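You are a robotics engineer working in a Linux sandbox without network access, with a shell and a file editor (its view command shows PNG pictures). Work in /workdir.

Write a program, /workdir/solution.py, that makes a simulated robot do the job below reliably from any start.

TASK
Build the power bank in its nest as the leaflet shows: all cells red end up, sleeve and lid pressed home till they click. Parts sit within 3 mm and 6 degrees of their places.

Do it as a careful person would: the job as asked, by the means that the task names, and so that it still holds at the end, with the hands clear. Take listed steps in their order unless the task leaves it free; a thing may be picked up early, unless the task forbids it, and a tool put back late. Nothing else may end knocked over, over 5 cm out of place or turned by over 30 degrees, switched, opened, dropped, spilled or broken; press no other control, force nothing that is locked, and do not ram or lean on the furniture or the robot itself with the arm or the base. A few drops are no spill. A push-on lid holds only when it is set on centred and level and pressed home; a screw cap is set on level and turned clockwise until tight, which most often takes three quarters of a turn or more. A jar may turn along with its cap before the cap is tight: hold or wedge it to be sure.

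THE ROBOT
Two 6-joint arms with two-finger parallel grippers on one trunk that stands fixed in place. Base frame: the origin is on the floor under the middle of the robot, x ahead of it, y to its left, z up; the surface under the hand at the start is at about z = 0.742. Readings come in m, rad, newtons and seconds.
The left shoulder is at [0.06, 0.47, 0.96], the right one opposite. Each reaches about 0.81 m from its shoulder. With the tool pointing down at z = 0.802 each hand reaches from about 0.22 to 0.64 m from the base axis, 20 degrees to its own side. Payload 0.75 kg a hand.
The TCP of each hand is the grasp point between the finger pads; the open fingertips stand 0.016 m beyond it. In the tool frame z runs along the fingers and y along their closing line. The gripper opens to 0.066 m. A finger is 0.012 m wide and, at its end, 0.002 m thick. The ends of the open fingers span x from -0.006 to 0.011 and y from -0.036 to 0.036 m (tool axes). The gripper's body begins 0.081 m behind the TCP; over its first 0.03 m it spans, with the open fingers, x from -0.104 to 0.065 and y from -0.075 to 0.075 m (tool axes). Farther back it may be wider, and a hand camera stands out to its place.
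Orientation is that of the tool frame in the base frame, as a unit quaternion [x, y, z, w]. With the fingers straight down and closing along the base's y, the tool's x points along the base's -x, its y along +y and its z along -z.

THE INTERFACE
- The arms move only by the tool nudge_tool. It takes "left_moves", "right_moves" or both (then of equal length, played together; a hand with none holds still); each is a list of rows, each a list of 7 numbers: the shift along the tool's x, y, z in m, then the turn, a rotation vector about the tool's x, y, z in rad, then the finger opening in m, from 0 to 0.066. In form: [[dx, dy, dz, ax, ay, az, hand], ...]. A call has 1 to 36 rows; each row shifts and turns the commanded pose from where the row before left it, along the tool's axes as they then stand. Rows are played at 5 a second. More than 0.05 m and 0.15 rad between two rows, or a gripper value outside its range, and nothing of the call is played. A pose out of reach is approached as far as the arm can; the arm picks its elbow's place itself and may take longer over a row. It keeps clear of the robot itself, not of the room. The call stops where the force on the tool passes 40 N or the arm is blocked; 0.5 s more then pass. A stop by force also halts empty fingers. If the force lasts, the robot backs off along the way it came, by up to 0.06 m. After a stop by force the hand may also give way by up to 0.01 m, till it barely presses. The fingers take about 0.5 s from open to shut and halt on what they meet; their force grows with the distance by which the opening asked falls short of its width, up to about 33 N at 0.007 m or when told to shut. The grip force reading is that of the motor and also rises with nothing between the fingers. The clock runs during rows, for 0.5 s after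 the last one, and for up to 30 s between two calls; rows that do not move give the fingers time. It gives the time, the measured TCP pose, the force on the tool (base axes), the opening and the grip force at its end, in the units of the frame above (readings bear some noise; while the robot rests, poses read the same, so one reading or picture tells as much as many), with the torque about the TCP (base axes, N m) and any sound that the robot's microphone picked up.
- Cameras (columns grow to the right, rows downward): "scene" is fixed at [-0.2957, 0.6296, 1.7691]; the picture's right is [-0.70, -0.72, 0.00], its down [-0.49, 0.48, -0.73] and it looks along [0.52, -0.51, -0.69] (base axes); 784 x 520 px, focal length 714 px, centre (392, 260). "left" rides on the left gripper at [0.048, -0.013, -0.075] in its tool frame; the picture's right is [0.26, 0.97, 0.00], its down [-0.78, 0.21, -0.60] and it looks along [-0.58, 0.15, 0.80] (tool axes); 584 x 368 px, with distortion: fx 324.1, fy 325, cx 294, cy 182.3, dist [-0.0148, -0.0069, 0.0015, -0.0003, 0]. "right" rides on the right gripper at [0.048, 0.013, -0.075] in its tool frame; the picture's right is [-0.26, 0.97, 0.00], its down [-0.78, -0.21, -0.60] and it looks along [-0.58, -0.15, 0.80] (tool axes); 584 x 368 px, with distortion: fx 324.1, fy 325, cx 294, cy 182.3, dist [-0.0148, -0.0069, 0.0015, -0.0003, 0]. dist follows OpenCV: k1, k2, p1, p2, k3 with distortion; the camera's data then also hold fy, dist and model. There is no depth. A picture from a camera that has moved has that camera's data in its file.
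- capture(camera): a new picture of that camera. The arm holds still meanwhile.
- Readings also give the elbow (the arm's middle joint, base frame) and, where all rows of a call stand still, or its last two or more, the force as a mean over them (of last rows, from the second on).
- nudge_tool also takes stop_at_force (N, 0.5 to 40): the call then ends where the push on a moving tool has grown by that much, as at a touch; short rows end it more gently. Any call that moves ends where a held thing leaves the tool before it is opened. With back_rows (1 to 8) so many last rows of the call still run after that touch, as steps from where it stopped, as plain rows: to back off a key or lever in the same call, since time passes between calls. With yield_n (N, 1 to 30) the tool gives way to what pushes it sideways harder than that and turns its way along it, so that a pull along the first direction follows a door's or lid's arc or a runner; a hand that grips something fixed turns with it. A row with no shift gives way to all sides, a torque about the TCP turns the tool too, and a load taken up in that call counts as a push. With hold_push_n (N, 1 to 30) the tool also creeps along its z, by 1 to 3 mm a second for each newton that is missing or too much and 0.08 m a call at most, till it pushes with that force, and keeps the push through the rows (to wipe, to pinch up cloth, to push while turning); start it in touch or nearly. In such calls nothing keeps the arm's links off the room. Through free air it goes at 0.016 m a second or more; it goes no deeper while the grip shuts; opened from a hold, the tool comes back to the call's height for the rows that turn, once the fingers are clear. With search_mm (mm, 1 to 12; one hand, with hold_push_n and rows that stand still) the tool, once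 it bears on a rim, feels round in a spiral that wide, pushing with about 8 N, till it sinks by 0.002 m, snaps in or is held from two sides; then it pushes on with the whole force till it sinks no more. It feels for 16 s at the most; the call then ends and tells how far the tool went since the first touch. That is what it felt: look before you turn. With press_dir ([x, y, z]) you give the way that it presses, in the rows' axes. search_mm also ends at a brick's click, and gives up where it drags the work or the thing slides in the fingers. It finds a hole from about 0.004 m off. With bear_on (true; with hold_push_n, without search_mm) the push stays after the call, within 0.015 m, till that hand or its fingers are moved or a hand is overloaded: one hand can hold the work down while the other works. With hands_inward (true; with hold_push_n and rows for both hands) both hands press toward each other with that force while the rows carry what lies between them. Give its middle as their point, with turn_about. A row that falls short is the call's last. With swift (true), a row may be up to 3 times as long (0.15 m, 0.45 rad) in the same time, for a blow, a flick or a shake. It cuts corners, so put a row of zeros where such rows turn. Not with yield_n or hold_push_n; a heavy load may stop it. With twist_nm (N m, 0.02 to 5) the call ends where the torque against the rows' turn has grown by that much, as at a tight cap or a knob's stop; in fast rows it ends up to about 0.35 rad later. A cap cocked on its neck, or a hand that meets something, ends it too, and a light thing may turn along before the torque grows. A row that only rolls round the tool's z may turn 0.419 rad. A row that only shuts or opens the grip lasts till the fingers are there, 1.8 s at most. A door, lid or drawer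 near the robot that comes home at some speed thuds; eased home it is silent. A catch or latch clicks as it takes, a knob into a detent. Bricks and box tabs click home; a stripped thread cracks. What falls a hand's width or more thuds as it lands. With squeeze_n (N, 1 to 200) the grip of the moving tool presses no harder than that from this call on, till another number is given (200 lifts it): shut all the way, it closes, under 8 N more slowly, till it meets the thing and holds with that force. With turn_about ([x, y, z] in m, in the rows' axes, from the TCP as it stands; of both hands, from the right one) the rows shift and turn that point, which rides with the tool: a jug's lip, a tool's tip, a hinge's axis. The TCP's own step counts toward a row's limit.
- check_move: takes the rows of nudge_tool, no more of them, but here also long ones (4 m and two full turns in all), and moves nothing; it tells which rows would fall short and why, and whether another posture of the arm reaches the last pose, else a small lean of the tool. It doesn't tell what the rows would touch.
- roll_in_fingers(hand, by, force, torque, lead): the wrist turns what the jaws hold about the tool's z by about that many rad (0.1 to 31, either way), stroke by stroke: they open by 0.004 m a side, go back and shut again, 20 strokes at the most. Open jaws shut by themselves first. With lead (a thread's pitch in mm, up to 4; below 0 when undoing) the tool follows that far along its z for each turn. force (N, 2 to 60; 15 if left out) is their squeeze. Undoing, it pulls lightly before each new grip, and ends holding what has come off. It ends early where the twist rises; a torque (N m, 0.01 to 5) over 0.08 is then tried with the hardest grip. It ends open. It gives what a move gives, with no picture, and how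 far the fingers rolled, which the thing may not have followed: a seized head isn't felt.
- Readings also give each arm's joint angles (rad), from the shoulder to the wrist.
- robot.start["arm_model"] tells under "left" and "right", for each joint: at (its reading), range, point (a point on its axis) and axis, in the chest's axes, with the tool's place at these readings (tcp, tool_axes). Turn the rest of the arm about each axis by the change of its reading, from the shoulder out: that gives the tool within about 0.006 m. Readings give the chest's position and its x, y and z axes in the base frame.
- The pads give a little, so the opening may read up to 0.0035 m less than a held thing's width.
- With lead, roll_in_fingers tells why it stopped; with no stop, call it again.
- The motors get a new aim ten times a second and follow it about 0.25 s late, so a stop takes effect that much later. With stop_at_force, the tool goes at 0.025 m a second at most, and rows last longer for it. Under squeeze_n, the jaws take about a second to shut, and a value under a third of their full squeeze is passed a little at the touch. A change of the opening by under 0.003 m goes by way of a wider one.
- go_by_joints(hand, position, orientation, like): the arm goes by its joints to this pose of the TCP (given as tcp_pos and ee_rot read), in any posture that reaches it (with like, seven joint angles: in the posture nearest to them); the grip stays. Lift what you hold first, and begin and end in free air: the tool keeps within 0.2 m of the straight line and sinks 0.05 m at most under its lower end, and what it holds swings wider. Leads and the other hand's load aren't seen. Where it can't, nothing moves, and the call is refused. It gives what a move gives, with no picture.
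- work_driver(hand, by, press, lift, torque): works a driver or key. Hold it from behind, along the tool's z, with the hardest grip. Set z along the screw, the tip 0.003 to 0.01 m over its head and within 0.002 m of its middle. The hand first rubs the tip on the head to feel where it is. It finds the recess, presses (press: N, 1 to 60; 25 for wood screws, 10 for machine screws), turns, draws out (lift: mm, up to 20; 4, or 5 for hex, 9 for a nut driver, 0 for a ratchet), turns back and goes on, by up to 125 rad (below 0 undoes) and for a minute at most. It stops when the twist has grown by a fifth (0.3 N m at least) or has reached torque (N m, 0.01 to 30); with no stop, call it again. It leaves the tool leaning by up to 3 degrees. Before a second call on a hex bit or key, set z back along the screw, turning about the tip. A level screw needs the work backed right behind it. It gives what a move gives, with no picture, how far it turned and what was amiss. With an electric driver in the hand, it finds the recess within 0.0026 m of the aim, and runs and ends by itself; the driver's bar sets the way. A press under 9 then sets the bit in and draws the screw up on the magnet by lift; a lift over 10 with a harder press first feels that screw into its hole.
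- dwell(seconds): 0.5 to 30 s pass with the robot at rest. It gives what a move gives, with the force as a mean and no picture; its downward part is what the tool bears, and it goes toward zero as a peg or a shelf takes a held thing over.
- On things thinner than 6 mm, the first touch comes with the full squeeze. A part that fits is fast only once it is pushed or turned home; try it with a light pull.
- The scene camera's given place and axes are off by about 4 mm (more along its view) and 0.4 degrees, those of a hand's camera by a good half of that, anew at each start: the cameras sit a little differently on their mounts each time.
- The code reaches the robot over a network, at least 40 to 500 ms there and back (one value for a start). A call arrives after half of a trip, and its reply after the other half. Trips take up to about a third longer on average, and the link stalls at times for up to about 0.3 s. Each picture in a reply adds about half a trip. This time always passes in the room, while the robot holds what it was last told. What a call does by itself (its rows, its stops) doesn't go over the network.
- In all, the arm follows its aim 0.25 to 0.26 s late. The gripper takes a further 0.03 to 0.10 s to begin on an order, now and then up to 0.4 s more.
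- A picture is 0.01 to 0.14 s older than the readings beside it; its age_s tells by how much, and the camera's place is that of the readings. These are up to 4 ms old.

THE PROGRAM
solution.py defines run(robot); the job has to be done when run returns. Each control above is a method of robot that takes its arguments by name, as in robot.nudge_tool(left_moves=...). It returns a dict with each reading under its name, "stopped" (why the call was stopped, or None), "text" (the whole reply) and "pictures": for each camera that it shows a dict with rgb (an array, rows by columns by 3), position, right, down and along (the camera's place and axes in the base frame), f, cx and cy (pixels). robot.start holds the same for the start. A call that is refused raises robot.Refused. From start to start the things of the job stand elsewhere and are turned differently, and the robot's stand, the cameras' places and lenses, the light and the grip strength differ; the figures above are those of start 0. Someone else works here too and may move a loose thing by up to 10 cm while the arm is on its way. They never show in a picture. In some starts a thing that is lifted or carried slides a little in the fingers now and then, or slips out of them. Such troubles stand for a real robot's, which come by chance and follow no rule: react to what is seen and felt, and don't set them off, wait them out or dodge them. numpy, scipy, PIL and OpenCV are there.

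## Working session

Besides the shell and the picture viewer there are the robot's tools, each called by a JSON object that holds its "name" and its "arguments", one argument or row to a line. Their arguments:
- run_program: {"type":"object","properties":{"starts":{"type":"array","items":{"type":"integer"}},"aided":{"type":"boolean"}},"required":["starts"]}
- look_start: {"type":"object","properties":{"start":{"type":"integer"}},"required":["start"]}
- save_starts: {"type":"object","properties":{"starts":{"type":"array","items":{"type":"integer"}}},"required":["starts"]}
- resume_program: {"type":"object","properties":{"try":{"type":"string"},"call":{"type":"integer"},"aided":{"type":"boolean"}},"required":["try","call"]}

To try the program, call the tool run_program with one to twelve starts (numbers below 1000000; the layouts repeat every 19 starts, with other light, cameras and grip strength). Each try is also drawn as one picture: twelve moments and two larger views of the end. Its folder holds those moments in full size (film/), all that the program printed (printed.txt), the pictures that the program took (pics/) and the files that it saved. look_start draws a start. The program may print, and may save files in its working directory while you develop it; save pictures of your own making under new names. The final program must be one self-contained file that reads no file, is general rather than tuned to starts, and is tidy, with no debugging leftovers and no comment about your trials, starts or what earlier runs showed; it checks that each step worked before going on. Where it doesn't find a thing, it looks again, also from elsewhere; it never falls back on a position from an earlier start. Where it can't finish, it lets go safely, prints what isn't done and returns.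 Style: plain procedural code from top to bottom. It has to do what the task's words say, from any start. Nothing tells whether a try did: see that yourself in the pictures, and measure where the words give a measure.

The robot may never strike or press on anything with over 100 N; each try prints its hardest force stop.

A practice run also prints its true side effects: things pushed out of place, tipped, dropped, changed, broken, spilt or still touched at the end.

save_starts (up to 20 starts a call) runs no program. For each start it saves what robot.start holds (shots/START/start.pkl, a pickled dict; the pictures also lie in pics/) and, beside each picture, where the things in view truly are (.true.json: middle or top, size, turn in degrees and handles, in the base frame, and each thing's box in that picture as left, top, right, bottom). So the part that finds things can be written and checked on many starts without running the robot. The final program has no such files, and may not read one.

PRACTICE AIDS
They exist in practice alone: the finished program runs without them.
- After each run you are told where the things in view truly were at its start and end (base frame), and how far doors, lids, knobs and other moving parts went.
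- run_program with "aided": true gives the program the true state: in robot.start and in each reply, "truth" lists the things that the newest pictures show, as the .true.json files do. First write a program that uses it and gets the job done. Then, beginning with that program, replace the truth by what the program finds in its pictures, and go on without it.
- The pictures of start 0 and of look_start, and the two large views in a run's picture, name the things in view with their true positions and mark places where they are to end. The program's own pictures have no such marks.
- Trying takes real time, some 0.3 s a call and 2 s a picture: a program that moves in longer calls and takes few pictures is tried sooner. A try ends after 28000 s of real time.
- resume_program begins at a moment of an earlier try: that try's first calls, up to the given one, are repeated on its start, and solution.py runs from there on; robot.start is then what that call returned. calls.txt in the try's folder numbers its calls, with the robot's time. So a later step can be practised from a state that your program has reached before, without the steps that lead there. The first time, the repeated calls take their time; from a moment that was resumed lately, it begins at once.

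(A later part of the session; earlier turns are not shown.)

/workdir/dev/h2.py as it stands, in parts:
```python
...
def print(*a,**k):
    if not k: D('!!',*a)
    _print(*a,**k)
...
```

View /workdir/runs/080_start157/film.png

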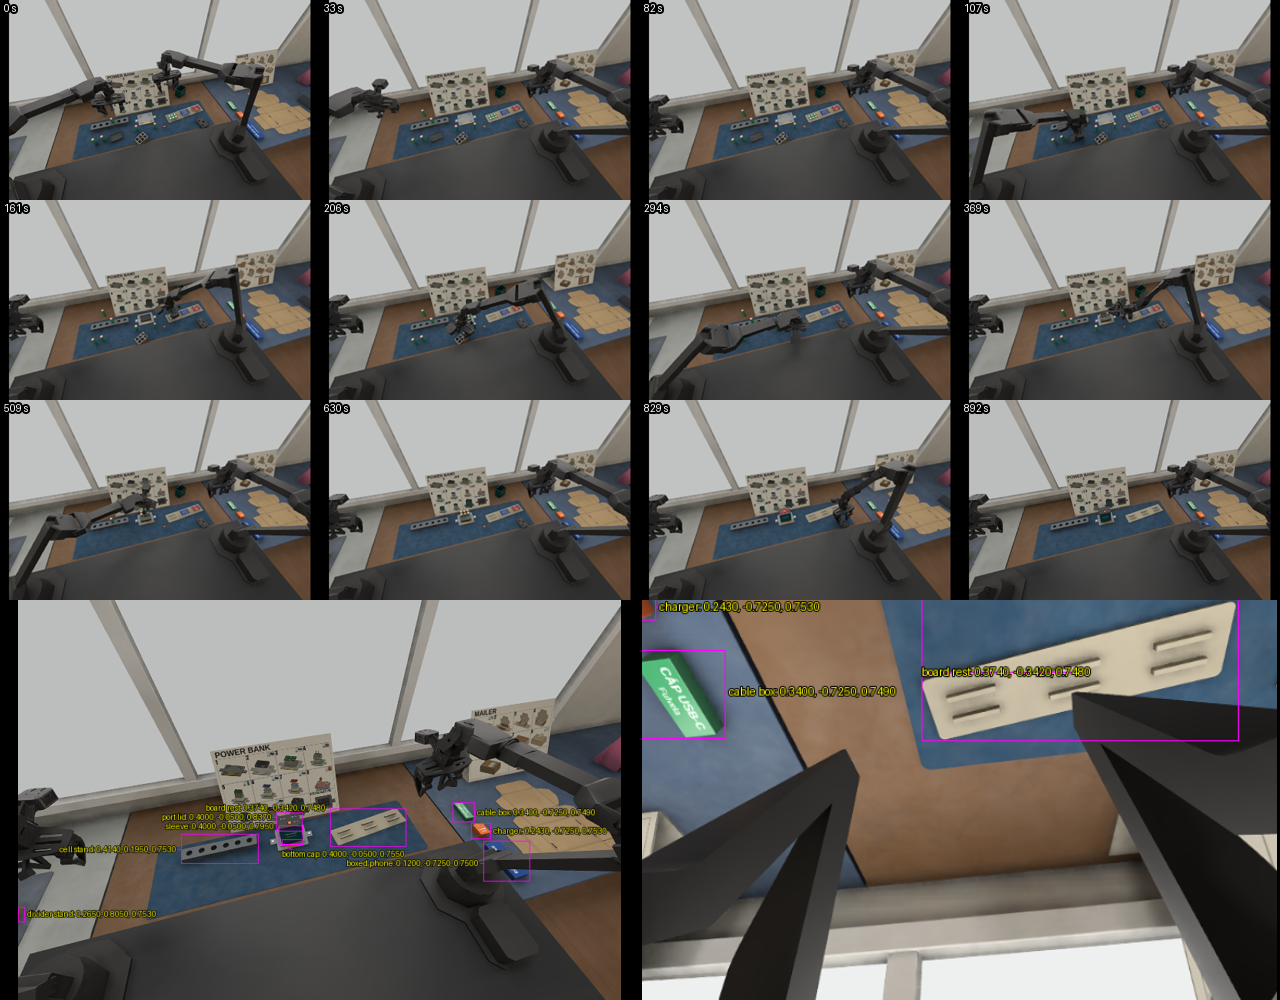

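{"name": "run_program", "arguments": {
  "starts": [160,161,162,163,164,165]
}}

```text
start 160: the program ran to its end; ended at 1106 s after 817 calls; force stops 0; side effects: none; picture: runs/081_start160/film.png
truly, at the start (base frame, m): bottom cap middle [0.367, 0.374, 0.749], turned -179.0 degrees; green contact board middle [0.444, -0.153, 0.756], turned -94.0 degrees; cell cage middle [0.341, 0.153, 0.782], turned 174.0 degrees; cell middle [0.608, 0.377, 0.772], turned -46.0 degrees; cell middle [0.345, 0.312, 0.774], turned 64.0 degrees; cell middle [0.397, 0.29, 0.774], turned -68.0 degrees; cell middle [0.461, 0.21, 0.779], turned 31.0 degrees; cell middle [0.498, 0.077, 0.774], turned -96.0 degrees; cell middle [0.306, 0.038, 0.774], turned 36.0 degrees; blue contact board middle [0.438, -0.253, 0.759], turned -94.0 degrees; red control board middle [0.432, -0.352, 0.76], turned -94.0 degrees; power button middle [0.515, -0.301, 0.748], turned 126.0 degrees; sleeve middle [0.334, -0.148, 0.781], turned 58.0 degrees; port lid middle [0.369, 0.027, 0.749], turned 84.0 degrees; cell stand middle [0.46, 0.23, 0.753], turned -89.0 degrees; leaflet middle [0.627, -0.005, 0.873], turned -90.0 degrees
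truly, at the end (base frame, m): red control board middle [0.45, 0.0, 0.836], turned -89.0 degrees; power button middle [0.439, 0.0, 0.84], turned 54.0 degrees; sleeve middle [0.45, 0.0, 0.795], turned -89.0 degrees; port lid middle [0.45, 0.0, 0.837], turned -89.0 degrees; charger middle [0.293, -0.675, 0.753], turned -90.0 degrees; boxed phone middle [0.17, -0.675, 0.75], turned -88.0 degrees; cable box middle [0.39, -0.675, 0.749], turned -92.0 degrees; board rest middle [0.438, -0.253, 0.748], turned -94.0 degrees; cell stand middle [0.46, 0.231, 0.753], turned -90.0 degrees
The power bank is built; sleeve and lid have clicked.

start 161: the program ran to its end; ended at 991 s after 699 calls; force stops 0; side effects: none; picture: runs/081_start161/film.png
truly, at the start (base frame, m): bottom cap middle [0.378, -0.061, 0.749], turned -129.0 degrees; green contact board middle [0.498, -0.159, 0.756], turned -91.0 degrees; cell cage middle [0.372, 0.234, 0.782], turned 145.0 degrees; cell middle [0.58, 0.351, 0.772], turned -129.0 degrees; cell middle [0.415, 0.375, 0.774], turned 138.0 degrees; cell middle [0.501, 0.258, 0.779], turned -3.0 degrees; cell middle [0.506, 0.219, 0.779], turned 37.0 degrees; cell middle [0.345, 0.125, 0.774], turned 86.0 degrees; cell middle [0.437, 0.157, 0.774], turned 18.0 degrees; blue contact board middle [0.497, -0.259, 0.759], turned -91.0 degrees; red control board middle [0.495, -0.359, 0.76], turned -91.0 degrees; power button middle [0.363, -0.297, 0.748], turned -25.0 degrees; sleeve middle [0.42, -0.448, 0.781], turned -2.0 degrees; port lid middle [0.372, -0.204, 0.749], turned -122.0 degrees; cell stand middle [0.504, 0.238, 0.753], turned -83.0 degrees; board rest middle [0.497, -0.259, 0.748], turned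 -91.0 degrees
truly, at the end (base frame, m): bottom cap middle [0.5, 0.001, 0.755], turned -90.0 degrees; red control board middle [0.5, 0.0, 0.836], turned -90.0 degrees; power button middle [0.488, 0.0, 0.84], turned -164.0 degrees; sleeve middle [0.5, 0.001, 0.795], turned -90.0 degrees; port lid middle [0.501, 0.0, 0.839], turned -90.0 degrees; charger middle [0.343, -0.675, 0.753], turned -90.0 degrees; boxed phone middle [0.22, -0.675, 0.75], turned -88.0 degrees; cable box middle [0.44, -0.675, 0.749], turned -92.0 degrees; board rest middle [0.497, -0.259, 0.748], turned -91.0 degrees; cell stand middle [0.502, 0.239, 0.753], turned -83.0 degrees
Setback: the sleeve is not where it was.
The power bank is built; sleeve and lid have clicked.

start 162: the program ran to its end; ended at 3389 s after 2066 calls; force stops 0; side effects: none; picture: runs/081_start162/film.png
truly, at the start (base frame, m): bottom cap middle [0.408, 0.102, 0.749], turned -59.0 degrees; green contact board middle [0.511, -0.262, 0.756], turned -88.0 degrees; cell cage middle [0.403, -0.097, 0.782], turned -100.0 degrees; cell middle [0.451, 0.326, 0.774], turned 41.0 degrees; cell middle [0.517, 0.207, 0.779], turned -46.0 degrees; cell middle [0.403, 0.209, 0.774], turned 28.0 degrees; cell middle [0.523, 0.128, 0.779], turned 34.0 degrees; cell middle [0.431, 0.005, 0.774], turned -50.0 degrees; cell middle [0.374, -0.172, 0.774], turned 123.0 degrees; blue contact board middle [0.514, -0.362, 0.759], turned -88.0 degrees; red control board middle [0.517, -0.462, 0.76], turned -88.0 degrees; power button middle [0.427, -0.173, 0.748], turned 152.0 degrees; sleeve middle [0.391, -0.382, 0.781], turned 44.0 degrees; port lid middle [0.452, -0.59, 0.748], turned 131.0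 degrees; cell stand middle [0.522, 0.148, 0.753], turned -86.0 degrees; board rest middle [0.514, -0.362, 0.748], turned -88.0 degrees
truly, at the end (base frame, m): bottom cap middle [0.5, -0.1, 0.755], turned -90.0 degrees; green contact board middle [0.501, -0.099, 0.757], turned -90.0 degrees; cell cage middle [0.501, -0.099, 0.797], turned -90.0 degrees; cell middle [0.511, -0.122, 0.791], turned 78.0 degrees; cell middle [0.49, -0.099, 0.791], turned -100.0 degrees; cell middle [0.489, -0.078, 0.791], turned 176.0 degrees; cell middle [0.511, -0.1, 0.791], turned -57.0 degrees; cell middle [0.512, -0.078, 0.791], turned -57.0 degrees; cell middle [0.489, -0.121, 0.791], turned -122.0 degrees; sleeve middle [0.5, -0.1, 0.795], turned -90.0 degrees; port lid middle [0.5, -0.1, 0.837], turned -90.0 degrees; board rest middle [0.514, -0.362, 0.748], turned -88.0 degrees; divider middle [0.286, 0.755, 0.787], turned 0.0 degrees; divider middle [0.318, 0.755, 0.787], turned 0.0 degrees; divider middle [0.35, 0.755, 0.787], turned 0.0 degrees; divider middle [0.382, 0.755, 0.787], turned 0.0 degrees
Setback: the green does not sit in its place.
Setback: the green is not in the fingers.
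Setback: no way is found to take the cap to its place.
Setback: the cap is not in the fingers.
Setback: no way is found to take the cap to its place.
Setback: the cap is not in the fingers.
Setback: the cap is not where it was.
The power bank is built; sleeve and lid have clicked.

start 163: the program ran to its end; ended at 1297 s after 831 calls; force stops 0; side effects: none; picture: runs/081_start163/film.png
truly, at the start (base frame, m): bottom cap middle [0.351, -0.169, 0.749], turned 156.0 degrees; green contact board middle [0.466, -0.207, 0.756], turned -90.0 degrees; cell cage middle [0.596, 0.358, 0.78], turned 39.0 degrees; cell middle [0.384, 0.383, 0.774], turned 2.0 degrees; cell middle [0.38, 0.254, 0.774], turned 91.0 degrees; cell middle [0.572, 0.246, 0.772], turned -178.0 degrees; cell middle [0.338, 0.146, 0.774], turned 29.0 degrees; cell middle [0.396, 0.128, 0.774], turned 176.0 degrees; cell middle [0.332, 0.042, 0.774], turned -18.0 degrees; blue contact board middle [0.466, -0.307, 0.759], turned -90.0 degrees; red control board middle [0.465, -0.407, 0.76], turned -90.0 degrees; power button middle [0.437, -0.089, 0.748], turned 2.0 degrees; sleeve middle [0.325, -0.448, 0.781], turned 17.0 degrees; port lid middle [0.318, -0.334, 0.749], turned -85.0 degrees; cell stand middle [0.465, 0.245, 0.753], turned -90.0 degrees; leaflet middle [0.625, -0.022, 0.873], turned -88.0 degrees
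truly, at the end (base frame, m): bottom cap middle [0.45, 0.0, 0.755], turned 90.0 degrees; red control board middle [0.449, 0.001, 0.836], turned -89.0 degrees; power button middle [0.437, 0.001, 0.84], turned -62.0 degrees; sleeve middle [0.45, 0.0, 0.795], turned -90.0 degrees; port lid middle [0.45, 0.0, 0.837], turned -90.0 degrees; charger middle [0.293, -0.675, 0.753], turned -90.0 degrees; board rest middle [0.466, -0.307, 0.748], turned -90.0 degrees; cable box middle [0.39, -0.675, 0.749], turned -92.0 degrees; cell stand middle [0.465, 0.245, 0.753], turned -90.0 degrees
Setback: the green does not sit in its place.
Setback: the green does not sit in its place.
The power bank is built; sleeve and lid have clicked.

start 164: the program ran to its end; ended at 985 s after 777 calls; force stops 0; side effects: none; picture: runs/081_start164/film.png
truly, at the start (base frame, m): bottom cap middle [0.347, 0.163, 0.749], turned -80.0 degrees; green contact board middle [0.427, -0.199, 0.756], turned -86.0 degrees; cell cage middle [0.375, 0.253, 0.782], turned -1.0 degrees; cell middle [0.575, 0.344, 0.772], turned -66.0 degrees; cell middle [0.362, 0.335, 0.774], turned -109.0 degrees; cell middle [0.416, 0.165, 0.774], turned -59.0 degrees; cell middle [0.48, 0.2, 0.779], turned 31.0 degrees; cell middle [0.481, 0.16, 0.779], turned 71.0 degrees; cell middle [0.309, -0.186, 0.774], turned -64.0 degrees; blue contact board middle [0.434, -0.298, 0.759], turned -86.0 degrees; red control board middle [0.441, -0.398, 0.76], turned -86.0 degrees; power button middle [0.313, -0.275, 0.748], turned 61.0 degrees; sleeve middle [0.363, -0.079, 0.781], turned -73.0 degrees; port lid middle [0.322, 0.041, 0.749], turned 82.0 degrees; board rest middle [0.434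, -0.298, 0.748], turned -86.0 degrees; leaflet middle [0.624, 0.0, 0.873], turned -90.0 degrees
truly, at the end (base frame, m): bottom cap middle [0.45, 0.0, 0.755], turned -90.0 degrees; red control board middle [0.45, 0.0, 0.836], turned -90.0 degrees; power button middle [0.438, 0.0, 0.84], turned -124.0 degrees; sleeve middle [0.45, 0.0, 0.795], turned -90.0 degrees; port lid middle [0.45, 0.0, 0.837], turned -90.0 degrees; charger middle [0.293, -0.675, 0.753], turned -90.0 degrees; board rest middle [0.434, -0.298, 0.748], turned -86.0 degrees; boxed phone middle [0.17, -0.675, 0.75], turned -88.0 degrees; cable box middle [0.39, -0.675, 0.749], turned -92.0 degrees; cell stand middle [0.479, 0.221, 0.753], turned -89.0 degrees
Setback: the green does not sit in its place.
The power bank is built; sleeve and lid have clicked.

start 165: the program ran to its end; ended at 1276 s after 972 calls; force stops 0; side effects: none; picture: runs/081_start165/film.png
truly, at the start (base frame, m): bottom cap middle [0.432, -0.032, 0.749], turned -178.0 degrees; green contact board middle [0.564, -0.253, 0.756], turned -93.0 degrees; cell cage middle [0.439, 0.199, 0.782], turned -103.0 degrees; cell middle [0.654, 0.352, 0.749], turned -89.0 degrees; cell middle [0.601, 0.189, 0.774], turned 24.0 degrees; cell middle [0.457, 0.131, 0.774], turned -51.0 degrees; cell middle [0.547, 0.166, 0.779], turned 30.0 degrees; cell middle [0.595, -0.029, 0.751], turned -90.0 degrees; cell middle [0.412, -0.128, 0.774], turned 163.0 degrees; blue contact board middle [0.559, -0.353, 0.759], turned -93.0 degrees; red control board middle [0.555, -0.453, 0.76], turned -93.0 degrees; power button middle [0.487, -0.203, 0.748], turned -65.0 degrees; sleeve middle [0.442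, -0.428, 0.781], turned 81.0 degrees; port lid middle [0.439, -0.284, 0.749], turned -115.0 degrees; cell stand middle [0.547, 0.186, 0.753], turned -90.0 degrees; board rest middle [0.559, -0.353, 0.748], turned -93.0 degrees
truly, at the end (base frame, m): bottom cap middle [0.55, -0.1, 0.755], turned -90.0 degrees; cell cage middle [0.549, -0.1, 0.797], turned -90.0 degrees; cell middle [0.561, -0.122, 0.791], turned 46.0 degrees; cell middle [0.56, -0.1, 0.791], turned -54.0 degrees; cell middle [0.539, -0.078, 0.791], turned -120.0 degrees; cell middle [0.539, -0.1, 0.791], turned -72.0 degrees; cell middle [0.538, -0.122, 0.791], turned 78.0 degrees; cell middle [0.561, -0.078, 0.791], turned -129.0 degrees; blue contact board middle [0.549, -0.1, 0.827], turned 90.0 degrees; red control board middle [0.549, -0.101, 0.836], turned -90.0 degrees; power button middle [0.537, -0.101, 0.84], turned -129.0 degrees; sleeve middle [0.55, -0.1, 0.795], turned -90.0 degrees; port lid middle [0.55, -0.1, 0.837], turned -90.0 degrees; divider middle [0.336, 0.755, 0.787], turned 0.0 degrees; divider middle [0.368, 0.755, 0.787], turned 0.0 degrees; board rest middle [0.559, -0.353, 0.748], turned -93.0 degrees
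The power bank is built; sleeve and lid have clicked.
```

```bash
cd /workdir; ls runs/081_start162; cat runs/081_start162/printed.txt; ls runs/081_start162/pics | wc -l; ls runs/081_start162/film; head -5 runs/081_start162/calls.txt; cat dev/show.py
```

```text
calls.txt
film
film.png
pics
printed.txt
solution.py
Setback: the green does not sit in its place.
Setback: the green is not in the fingers.
Setback: no way is found to take the cap to its place.
Setback: the cap is not in the fingers.
Setback: no way is found to take the cap to its place.
Setback: the cap is not in the fingers.
Setback: the cap is not where it was.
The power bank is built; sleeve and lid have clicked.
826
00_0s.png
01_82s.png
02_147s.png
03_301s.png
04_596s.png
05_832s.png
06_1146s.png
07_1414s.png
08_1935s.png
09_2644s.png
10_2933s.png
11_3389s.png
1 0.2 s capture
2 0.6 s capture
3 1.7 s go_by_joints
4 5.4 s nudge_tool
5 6.3 s go_by_joints
import sys
sys.path.insert(0,'/workdir/dev')
from lib import *
def load(run):
    f=glob.glob(f'/workdir/runs/{run}*/log.pkl')[0];return pickle.load(open(f,'rb'))
def show(run,idx,cols=3,px=580,names=None,crop=False):
    job,LOG,V=load(run)[:3];forms={**{k:x.form for k,x in KINDS.items()},**{t.name:t.form for t in job.things if t.kind not in KINDS or t.kind=="cell"}};ims=[]
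    for i in idx:
        v=V[i]
        if hasattr(v,'jpg'): v.rgb=cv2.imdecode(v.jpg,1)
        it=[(forms[n],v.poses[n]) for n in (names or v.fits) if n in v.poses]
        im=overlay(v,it,[(jaws_shape(round(v.gap/MM)),v.tool,0)],box=None if crop else 'all',px=px)
        cv2.putText(im,f'{i} {v.tag}',(3,14),0,.5,(0,255,255));ims.append(im)
    mont(ims,'/workdir/v/a.png',cols)
if __name__=='__main__':
    show(sys.argv[1],eval(sys.argv[2]),int(sys.argv[3]),int(sys.argv[4]),sys.argv[5].split(',') if len(sys.argv)>5 and sys.argv[5] else None,len(sys.argv)>6)
```

View /workdir/runs/081_start162/film.png

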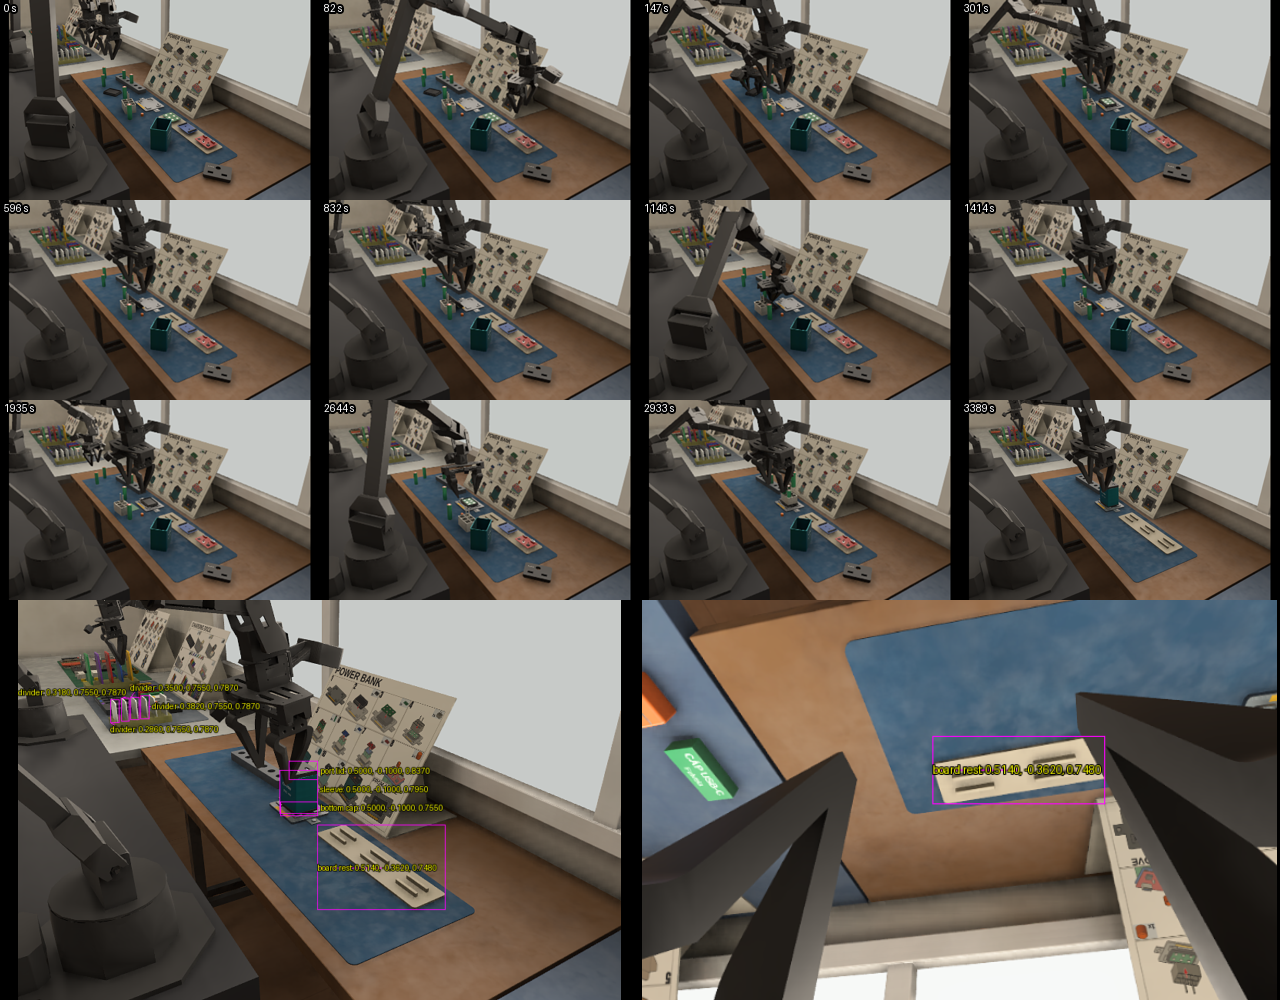

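```bash
cd /workdir; ls runs/081_start162/pics | grep -v json | head -420 | tr '\n' ' '; echo; awk 'NR%25==0' runs/081_start162/calls.txt | head -60
```

```text
000_left.png 000_right.png 000_scene.png 001_left.png 002_right.png 009_left.png 013_left.png 017_left.png 020_left.png 024_left.png 028_left.png 033_right.png 037_right.png 041_right.png 044_right.png 048_right.png 052_right.png 056_right.png 060_right.png 063_right.png 067_right.png 071_right.png 077_left.png 080_left.png 088_left.png 093_left.png 096_left.png 1002_left.png 1005_left.png 1017_left.png 1020_left.png 1023_left.png 1034_left.png 1038_left.png 1041_left.png 1050_left.png 1053_left.png 1056_left.png 1067_left.png 1070_left.png 1073_left.png 1081_left.png 1084_left.png 1087_left.png 1098_left.png 1101_left.png 1104_left.png 1113_left.png 1116_left.png 1119_left.png 1131_left.png 1134_left.png 1137_left.png 1146_left.png 1149_left.png 114_left.png 1152_left.png 1163_left.png 1166_left.png 1169_left.png 1177_left.png 1180_left.png 1183_left.png 1196_left.png 1199_left.png 119_right.png 1202_left.png 1210_left.png 1213_left.png 1216_left.png 1228_left.png 1231_left.png 1234_left.png 123_right.png 1242_left.png 1245_left.png 1248_left.png 1260_left.png 1263_left.png 1267_left.png 1275_left.png 1278_left.png 1281_left.png 1292_left.png 1295_left.png 1298_left.png 1306_left.png 1309_left.png 1312_left.png 131_right.png 1323_left.png 1326_left.png 1329_left.png 1338_left.png 1341_left.png 1344_left.png 1355_left.png 1359_right.png 1362_right.png 136_right.png 1378_right.png 1381_right.png 1384_right.png 139_right.png 1400_right.png 1404_left.png 1407_left.png 1425_left.png 1428_left.png 1431_left.png 1444_left.png 1447_left.png 1450_left.png 1453_left.png 145_right.png 1467_left.png 1470_left.png 1473_left.png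 1489_left.png 1493_right.png 1496_right.png 1509_right.png 1513_right.png 1516_right.png 1520_right.png 1531_right.png 1541_right.png 1545_right.png 1548_right.png 1566_right.png 1569_right.png 1572_right.png 1576_right.png 1593_right.png 1596_right.png 1599_right.png 1611_right.png 1614_right.png 1617_right.png 1622_right.png 1636_right.png 1639_right.png 1642_right.png 1650_right.png 1653_right.png 1656_right.png 1659_right.png 1678_right.png 1682_left.png 1685_left.png 168_right.png 1697_left.png 1700_left.png 1703_left.png 1709_left.png 1729_left.png 172_right.png 1740_left.png 175_right.png 1760_left.png 1764_left.png 1767_left.png 1778_left.png 1782_left.png 1785_left.png 1788_left.png 1805_left.png 1809_left.png 1812_left.png 1821_left.png 1824_left.png 1827_left.png 1832_left.png 1847_left.png 184_right.png 1850_left.png 1853_left.png 1862_left.png 1866_left.png 1869_left.png 1874_left.png 187_right.png 1891_left.png 1895_right.png 1898_right.png 190_right.png 1910_right.png 1913_right.png 1916_right.png 1920_right.png 1934_right.png 1937_right.png 193_right.png 1940_right.png 1949_right.png 1952_right.png 1955_right.png 1959_right.png 1969_right.png 1972_right.png 1975_right.png 1984_right.png 1988_right.png 1991_right.png 1995_right.png 2007_right.png 2010_right.png 2013_right.png 2016_right.png 2026_right.png 2029_right.png 2033_right.png 2036_right.png 205_right.png 2064_right.png 2067_right.png 2070_right.png 2077_right.png 2080_right.png 2083_right.png 2087_right.png 2100_right.png 2103_right.png 2122_right.png 2125_right.png 212_right.png 2141_right.png 215_right.png 218_right.png 224_right.png 229_left.png 232_left.png 237_right.png 240_right.png 243_right.png 246_right.png 250_right.png 253_right.png 257_right.png 261_left.png 264_left.png 268_left.png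 272_right.png 277_left.png 280_left.png 285_right.png 288_right.png 291_right.png 294_right.png 298_right.png 301_right.png 304_right.png 308_left.png 313_right.png 316_right.png 319_right.png 322_right.png 326_right.png 329_right.png 332_right.png 336_right.png 339_right.png 361_right.png 364_right.png 367_right.png 370_right.png 373_right.png 378_left.png 382_right.png 385_right.png 389_right.png 392_right.png 395_right.png 399_left.png 402_left.png 407_right.png 410_right.png 413_right.png 416_right.png 420_right.png 423_right.png 426_right.png 429_right.png 432_right.png 436_right.png 439_right.png 442_right.png 445_right.png 448_right.png 451_right.png 455_right.png 458_right.png 461_right.png 465_left.png 469_right.png 474_left.png 478_right.png 481_right.png 484_right.png 487_right.png 490_right.png 494_right.png 497_right.png 500_right.png 504_left.png 507_left.png 512_right.png 515_right.png 518_right.png 521_right.png 524_right.png 527_right.png 530_right.png 535_left.png 539_right.png 542_right.png 545_right.png 548_right.png 551_right.png 555_left.png 559_left.png 562_left.png 565_left.png 568_left.png 582_right.png 585_right.png 589_right.png 592_right.png 595_right.png 598_right.png 601_right.png 604_right.png 607_right.png 643_left.png 647_right.png 650_right.png 653_right.png 657_right.png 660_right.png 663_right.png 667_left.png 671_right.png 675_left.png 678_left.png 683_right.png 687_left.png 691_right.png 694_right.png 697_right.png 700_right.png 703_right.png 708_left.png 712_right.png 715_right.png 718_right.png 721_right.png 724_right.png 727_right.png 730_right.png 733_right.png 736_right.png 739_right.png 742_right.png 748_left.png 751_left.png 766_right.png 770_left.png 774_right.png 777_right.png 781_right.png 784_right.png 787_right.png 790_right.png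 793_right.png 797_right.png 800_right.png 803_right.png 806_right.png 810_left.png 813_left.png 817_left.png 820_left.png 823_left.png 826_left.png 838_left.png 842_left.png 845_left.png 857_left.png 860_left.png 863_left.png 867_left.png 871_right.png 874_right.png 877_right.png 881_left.png 884_left.png 894_left.png 897_left.png 900_left.png 915_left.png 919_right.png 922_right.png 930_right.png 934_right.png 937_right.png 941_right.png 961_right.png 965_left.png 969_left.png 981_left.png 985_left.png 988_left.png 999_left.png 
25 47.0 s nudge_tool
50 86.5 s go_by_joints
75 134.3 s capture
100 171.3 s nudge_tool
125 205.3 s nudge_tool
150 233.7 s nudge_tool
175 260.6 s nudge_tool
200 306.2 s capture
225 364.4 s go_by_joints
250 425.2 s capture
275 480.9 s go_by_joints
300 534.1 s nudge_tool
325 579.0 s nudge_tool
350 641.8 s capture
375 715.7 s go_by_joints
400 776.2 s capture
425 837.4 s nudge_tool
450 907.6 s nudge_tool
475 970.0 s capture
500 1027.8 s nudge_tool
525 1073.6 s nudge_tool
550 1122.9 s nudge_tool
575 1146.4 s nudge_tool
600 1210.8 s capture
625 1274.3 s capture
650 1355.9 s nudge_tool
675 1394.3 s nudge_tool
700 1438.2 s nudge_tool
725 1499.5 s go_by_joints
750 1563.8 s nudge_tool
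775 1604.2 s nudge_tool
800 1649.2 s go_by_joints
825 1714.4 s nudge_tool
850 1747.0 s nudge_tool
875 1793.5 s nudge_tool
900 1834.5 s go_by_joints
925 1866.5 s nudge_tool
950 1899.8 s nudge_tool
975 1938.3 s capture
1000 1969.1 s nudge_tool
1025 2007.3 s nudge_tool
1050 2046.5 s nudge_tool
1075 2079.2 s nudge_tool
1100 2118.7 s nudge_tool
1125 2147.7 s nudge_tool
1150 2186.8 s nudge_tool
1175 2228.8 s nudge_tool
1200 2263.3 s nudge_tool
1225 2304.3 s go_by_joints
1250 2332.7 s nudge_tool
1275 2370.3 s capture
1300 2408.0 s nudge_tool
1325 2439.4 s nudge_tool
1350 2473.4 s nudge_tool
1375 2516.0 s go_by_joints
1400 2547.5 s nudge_tool
1425 2582.6 s capture
1450 2616.7 s nudge_tool
1475 2647.7 s nudge_tool
1500 2678.2 s capture
```

```bash
cd /workdir; cat > dev/mp.py <<'E'
import sys,glob,cv2,numpy as np,os
run,lo,hi,cols,px,out=sys.argv[1],int(sys.argv[2]),int(sys.argv[3]),int(sys.argv[4]),int(sys.argv[5]),sys.argv[6]
step=int(sys.argv[7]) if len(sys.argv)>7 else 1
fs=sorted((f for f in glob.glob(f'/workdir/runs/{run}/pics/*.png') if lo<=int(os.path.basename(f).split('_')[0])<=hi),key=lambda f:int(os.path.basename(f).split('_')[0]))[::step]
ims=[]
for f in fs:
    im=cv2.imread(f);im=cv2.resize(im,(px,int(px*368/584)),interpolation=cv2.INTER_AREA)
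    cv2.putText(im,os.path.basename(f)[:-4],(3,14),0,.5,(0,255,255));ims.append(im)
while len(ims)%cols: ims.append(np.zeros_like(ims[0]))
cv2.imwrite(out,np.vstack([np.hstack(ims[i:i+cols]) for i in range(0,len(ims),cols)]))
print(len(fs))
E
python dev/mp.py 081_start162 114 260 4 400 v/m1.png; python dev/mp.py 081_start162 800 1100 5 330 v/m2.png
```

```text
28
56
```

View /workdir/v/m1.png

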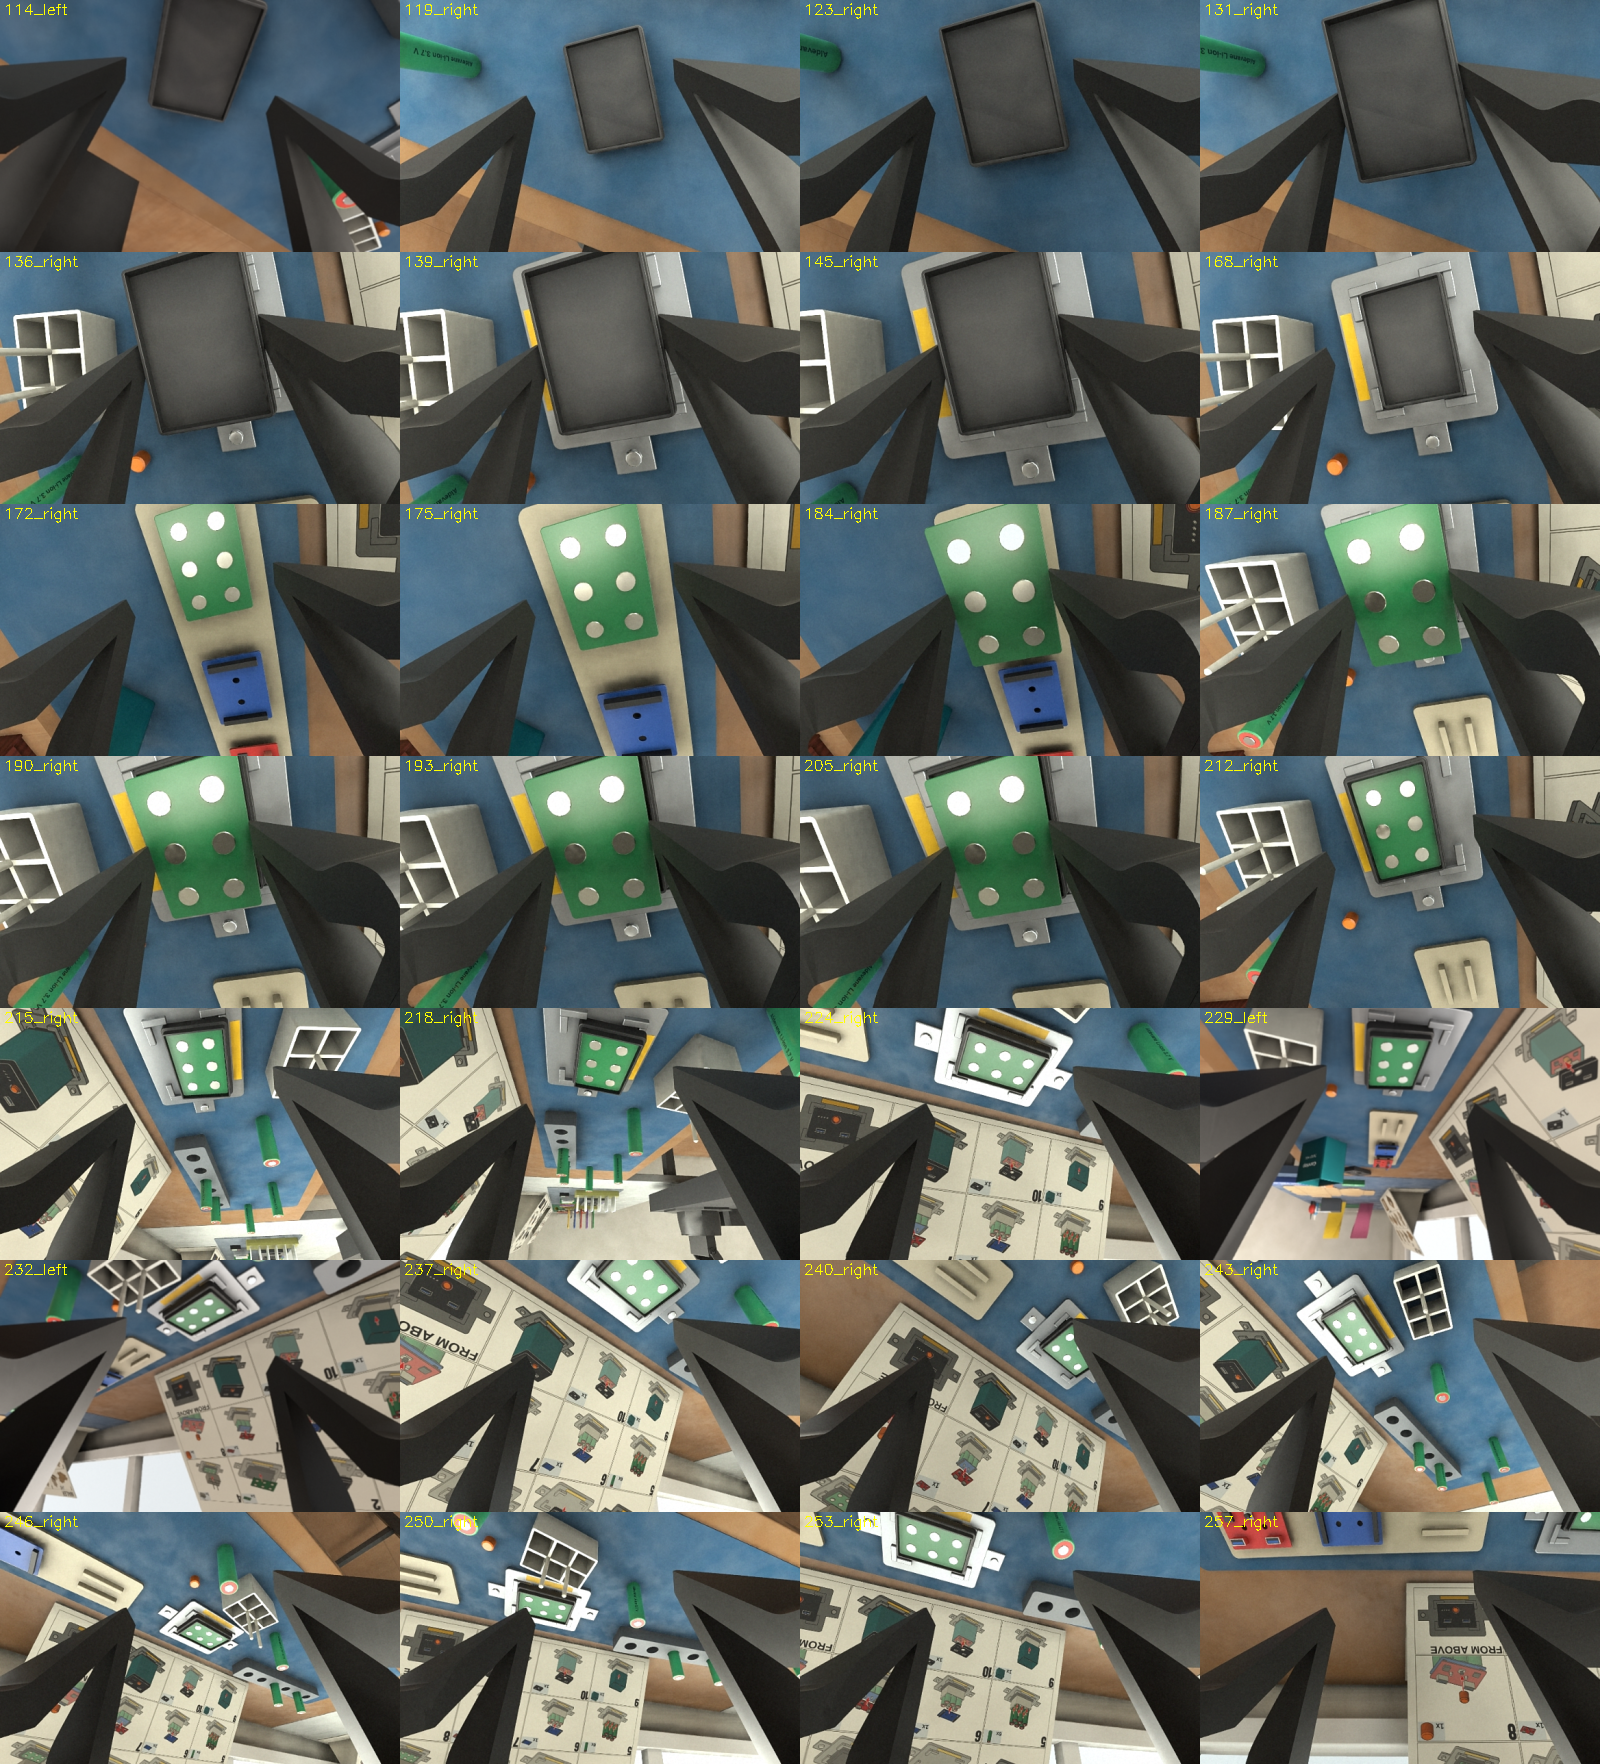

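```bash
cd /workdir; python dev/mp.py 081_start162 260 570 6 270 v/m1.png 2; sed -n 195,215p runs/081_start162/calls.txt
```

```text
43
195 300.6 s nudge_tool
196 301.6 s go_by_joints
197 301.8 s capture
198 305.1 s nudge_tool
199 306.0 s go_by_joints
200 306.2 s capture
201 312.2 s nudge_tool
202 316.4 s nudge_tool
203 317.4 s go_by_joints
204 317.6 s capture
205 321.4 s nudge_tool
206 322.3 s go_by_joints
207 322.5 s capture
208 326.5 s nudge_tool
209 327.4 s go_by_joints
210 327.6 s capture
211 333.1 s nudge_tool
212 334.0 s go_by_joints
213 334.2 s capture
214 340.5 s nudge_tool
215 341.4 s go_by_joints
```

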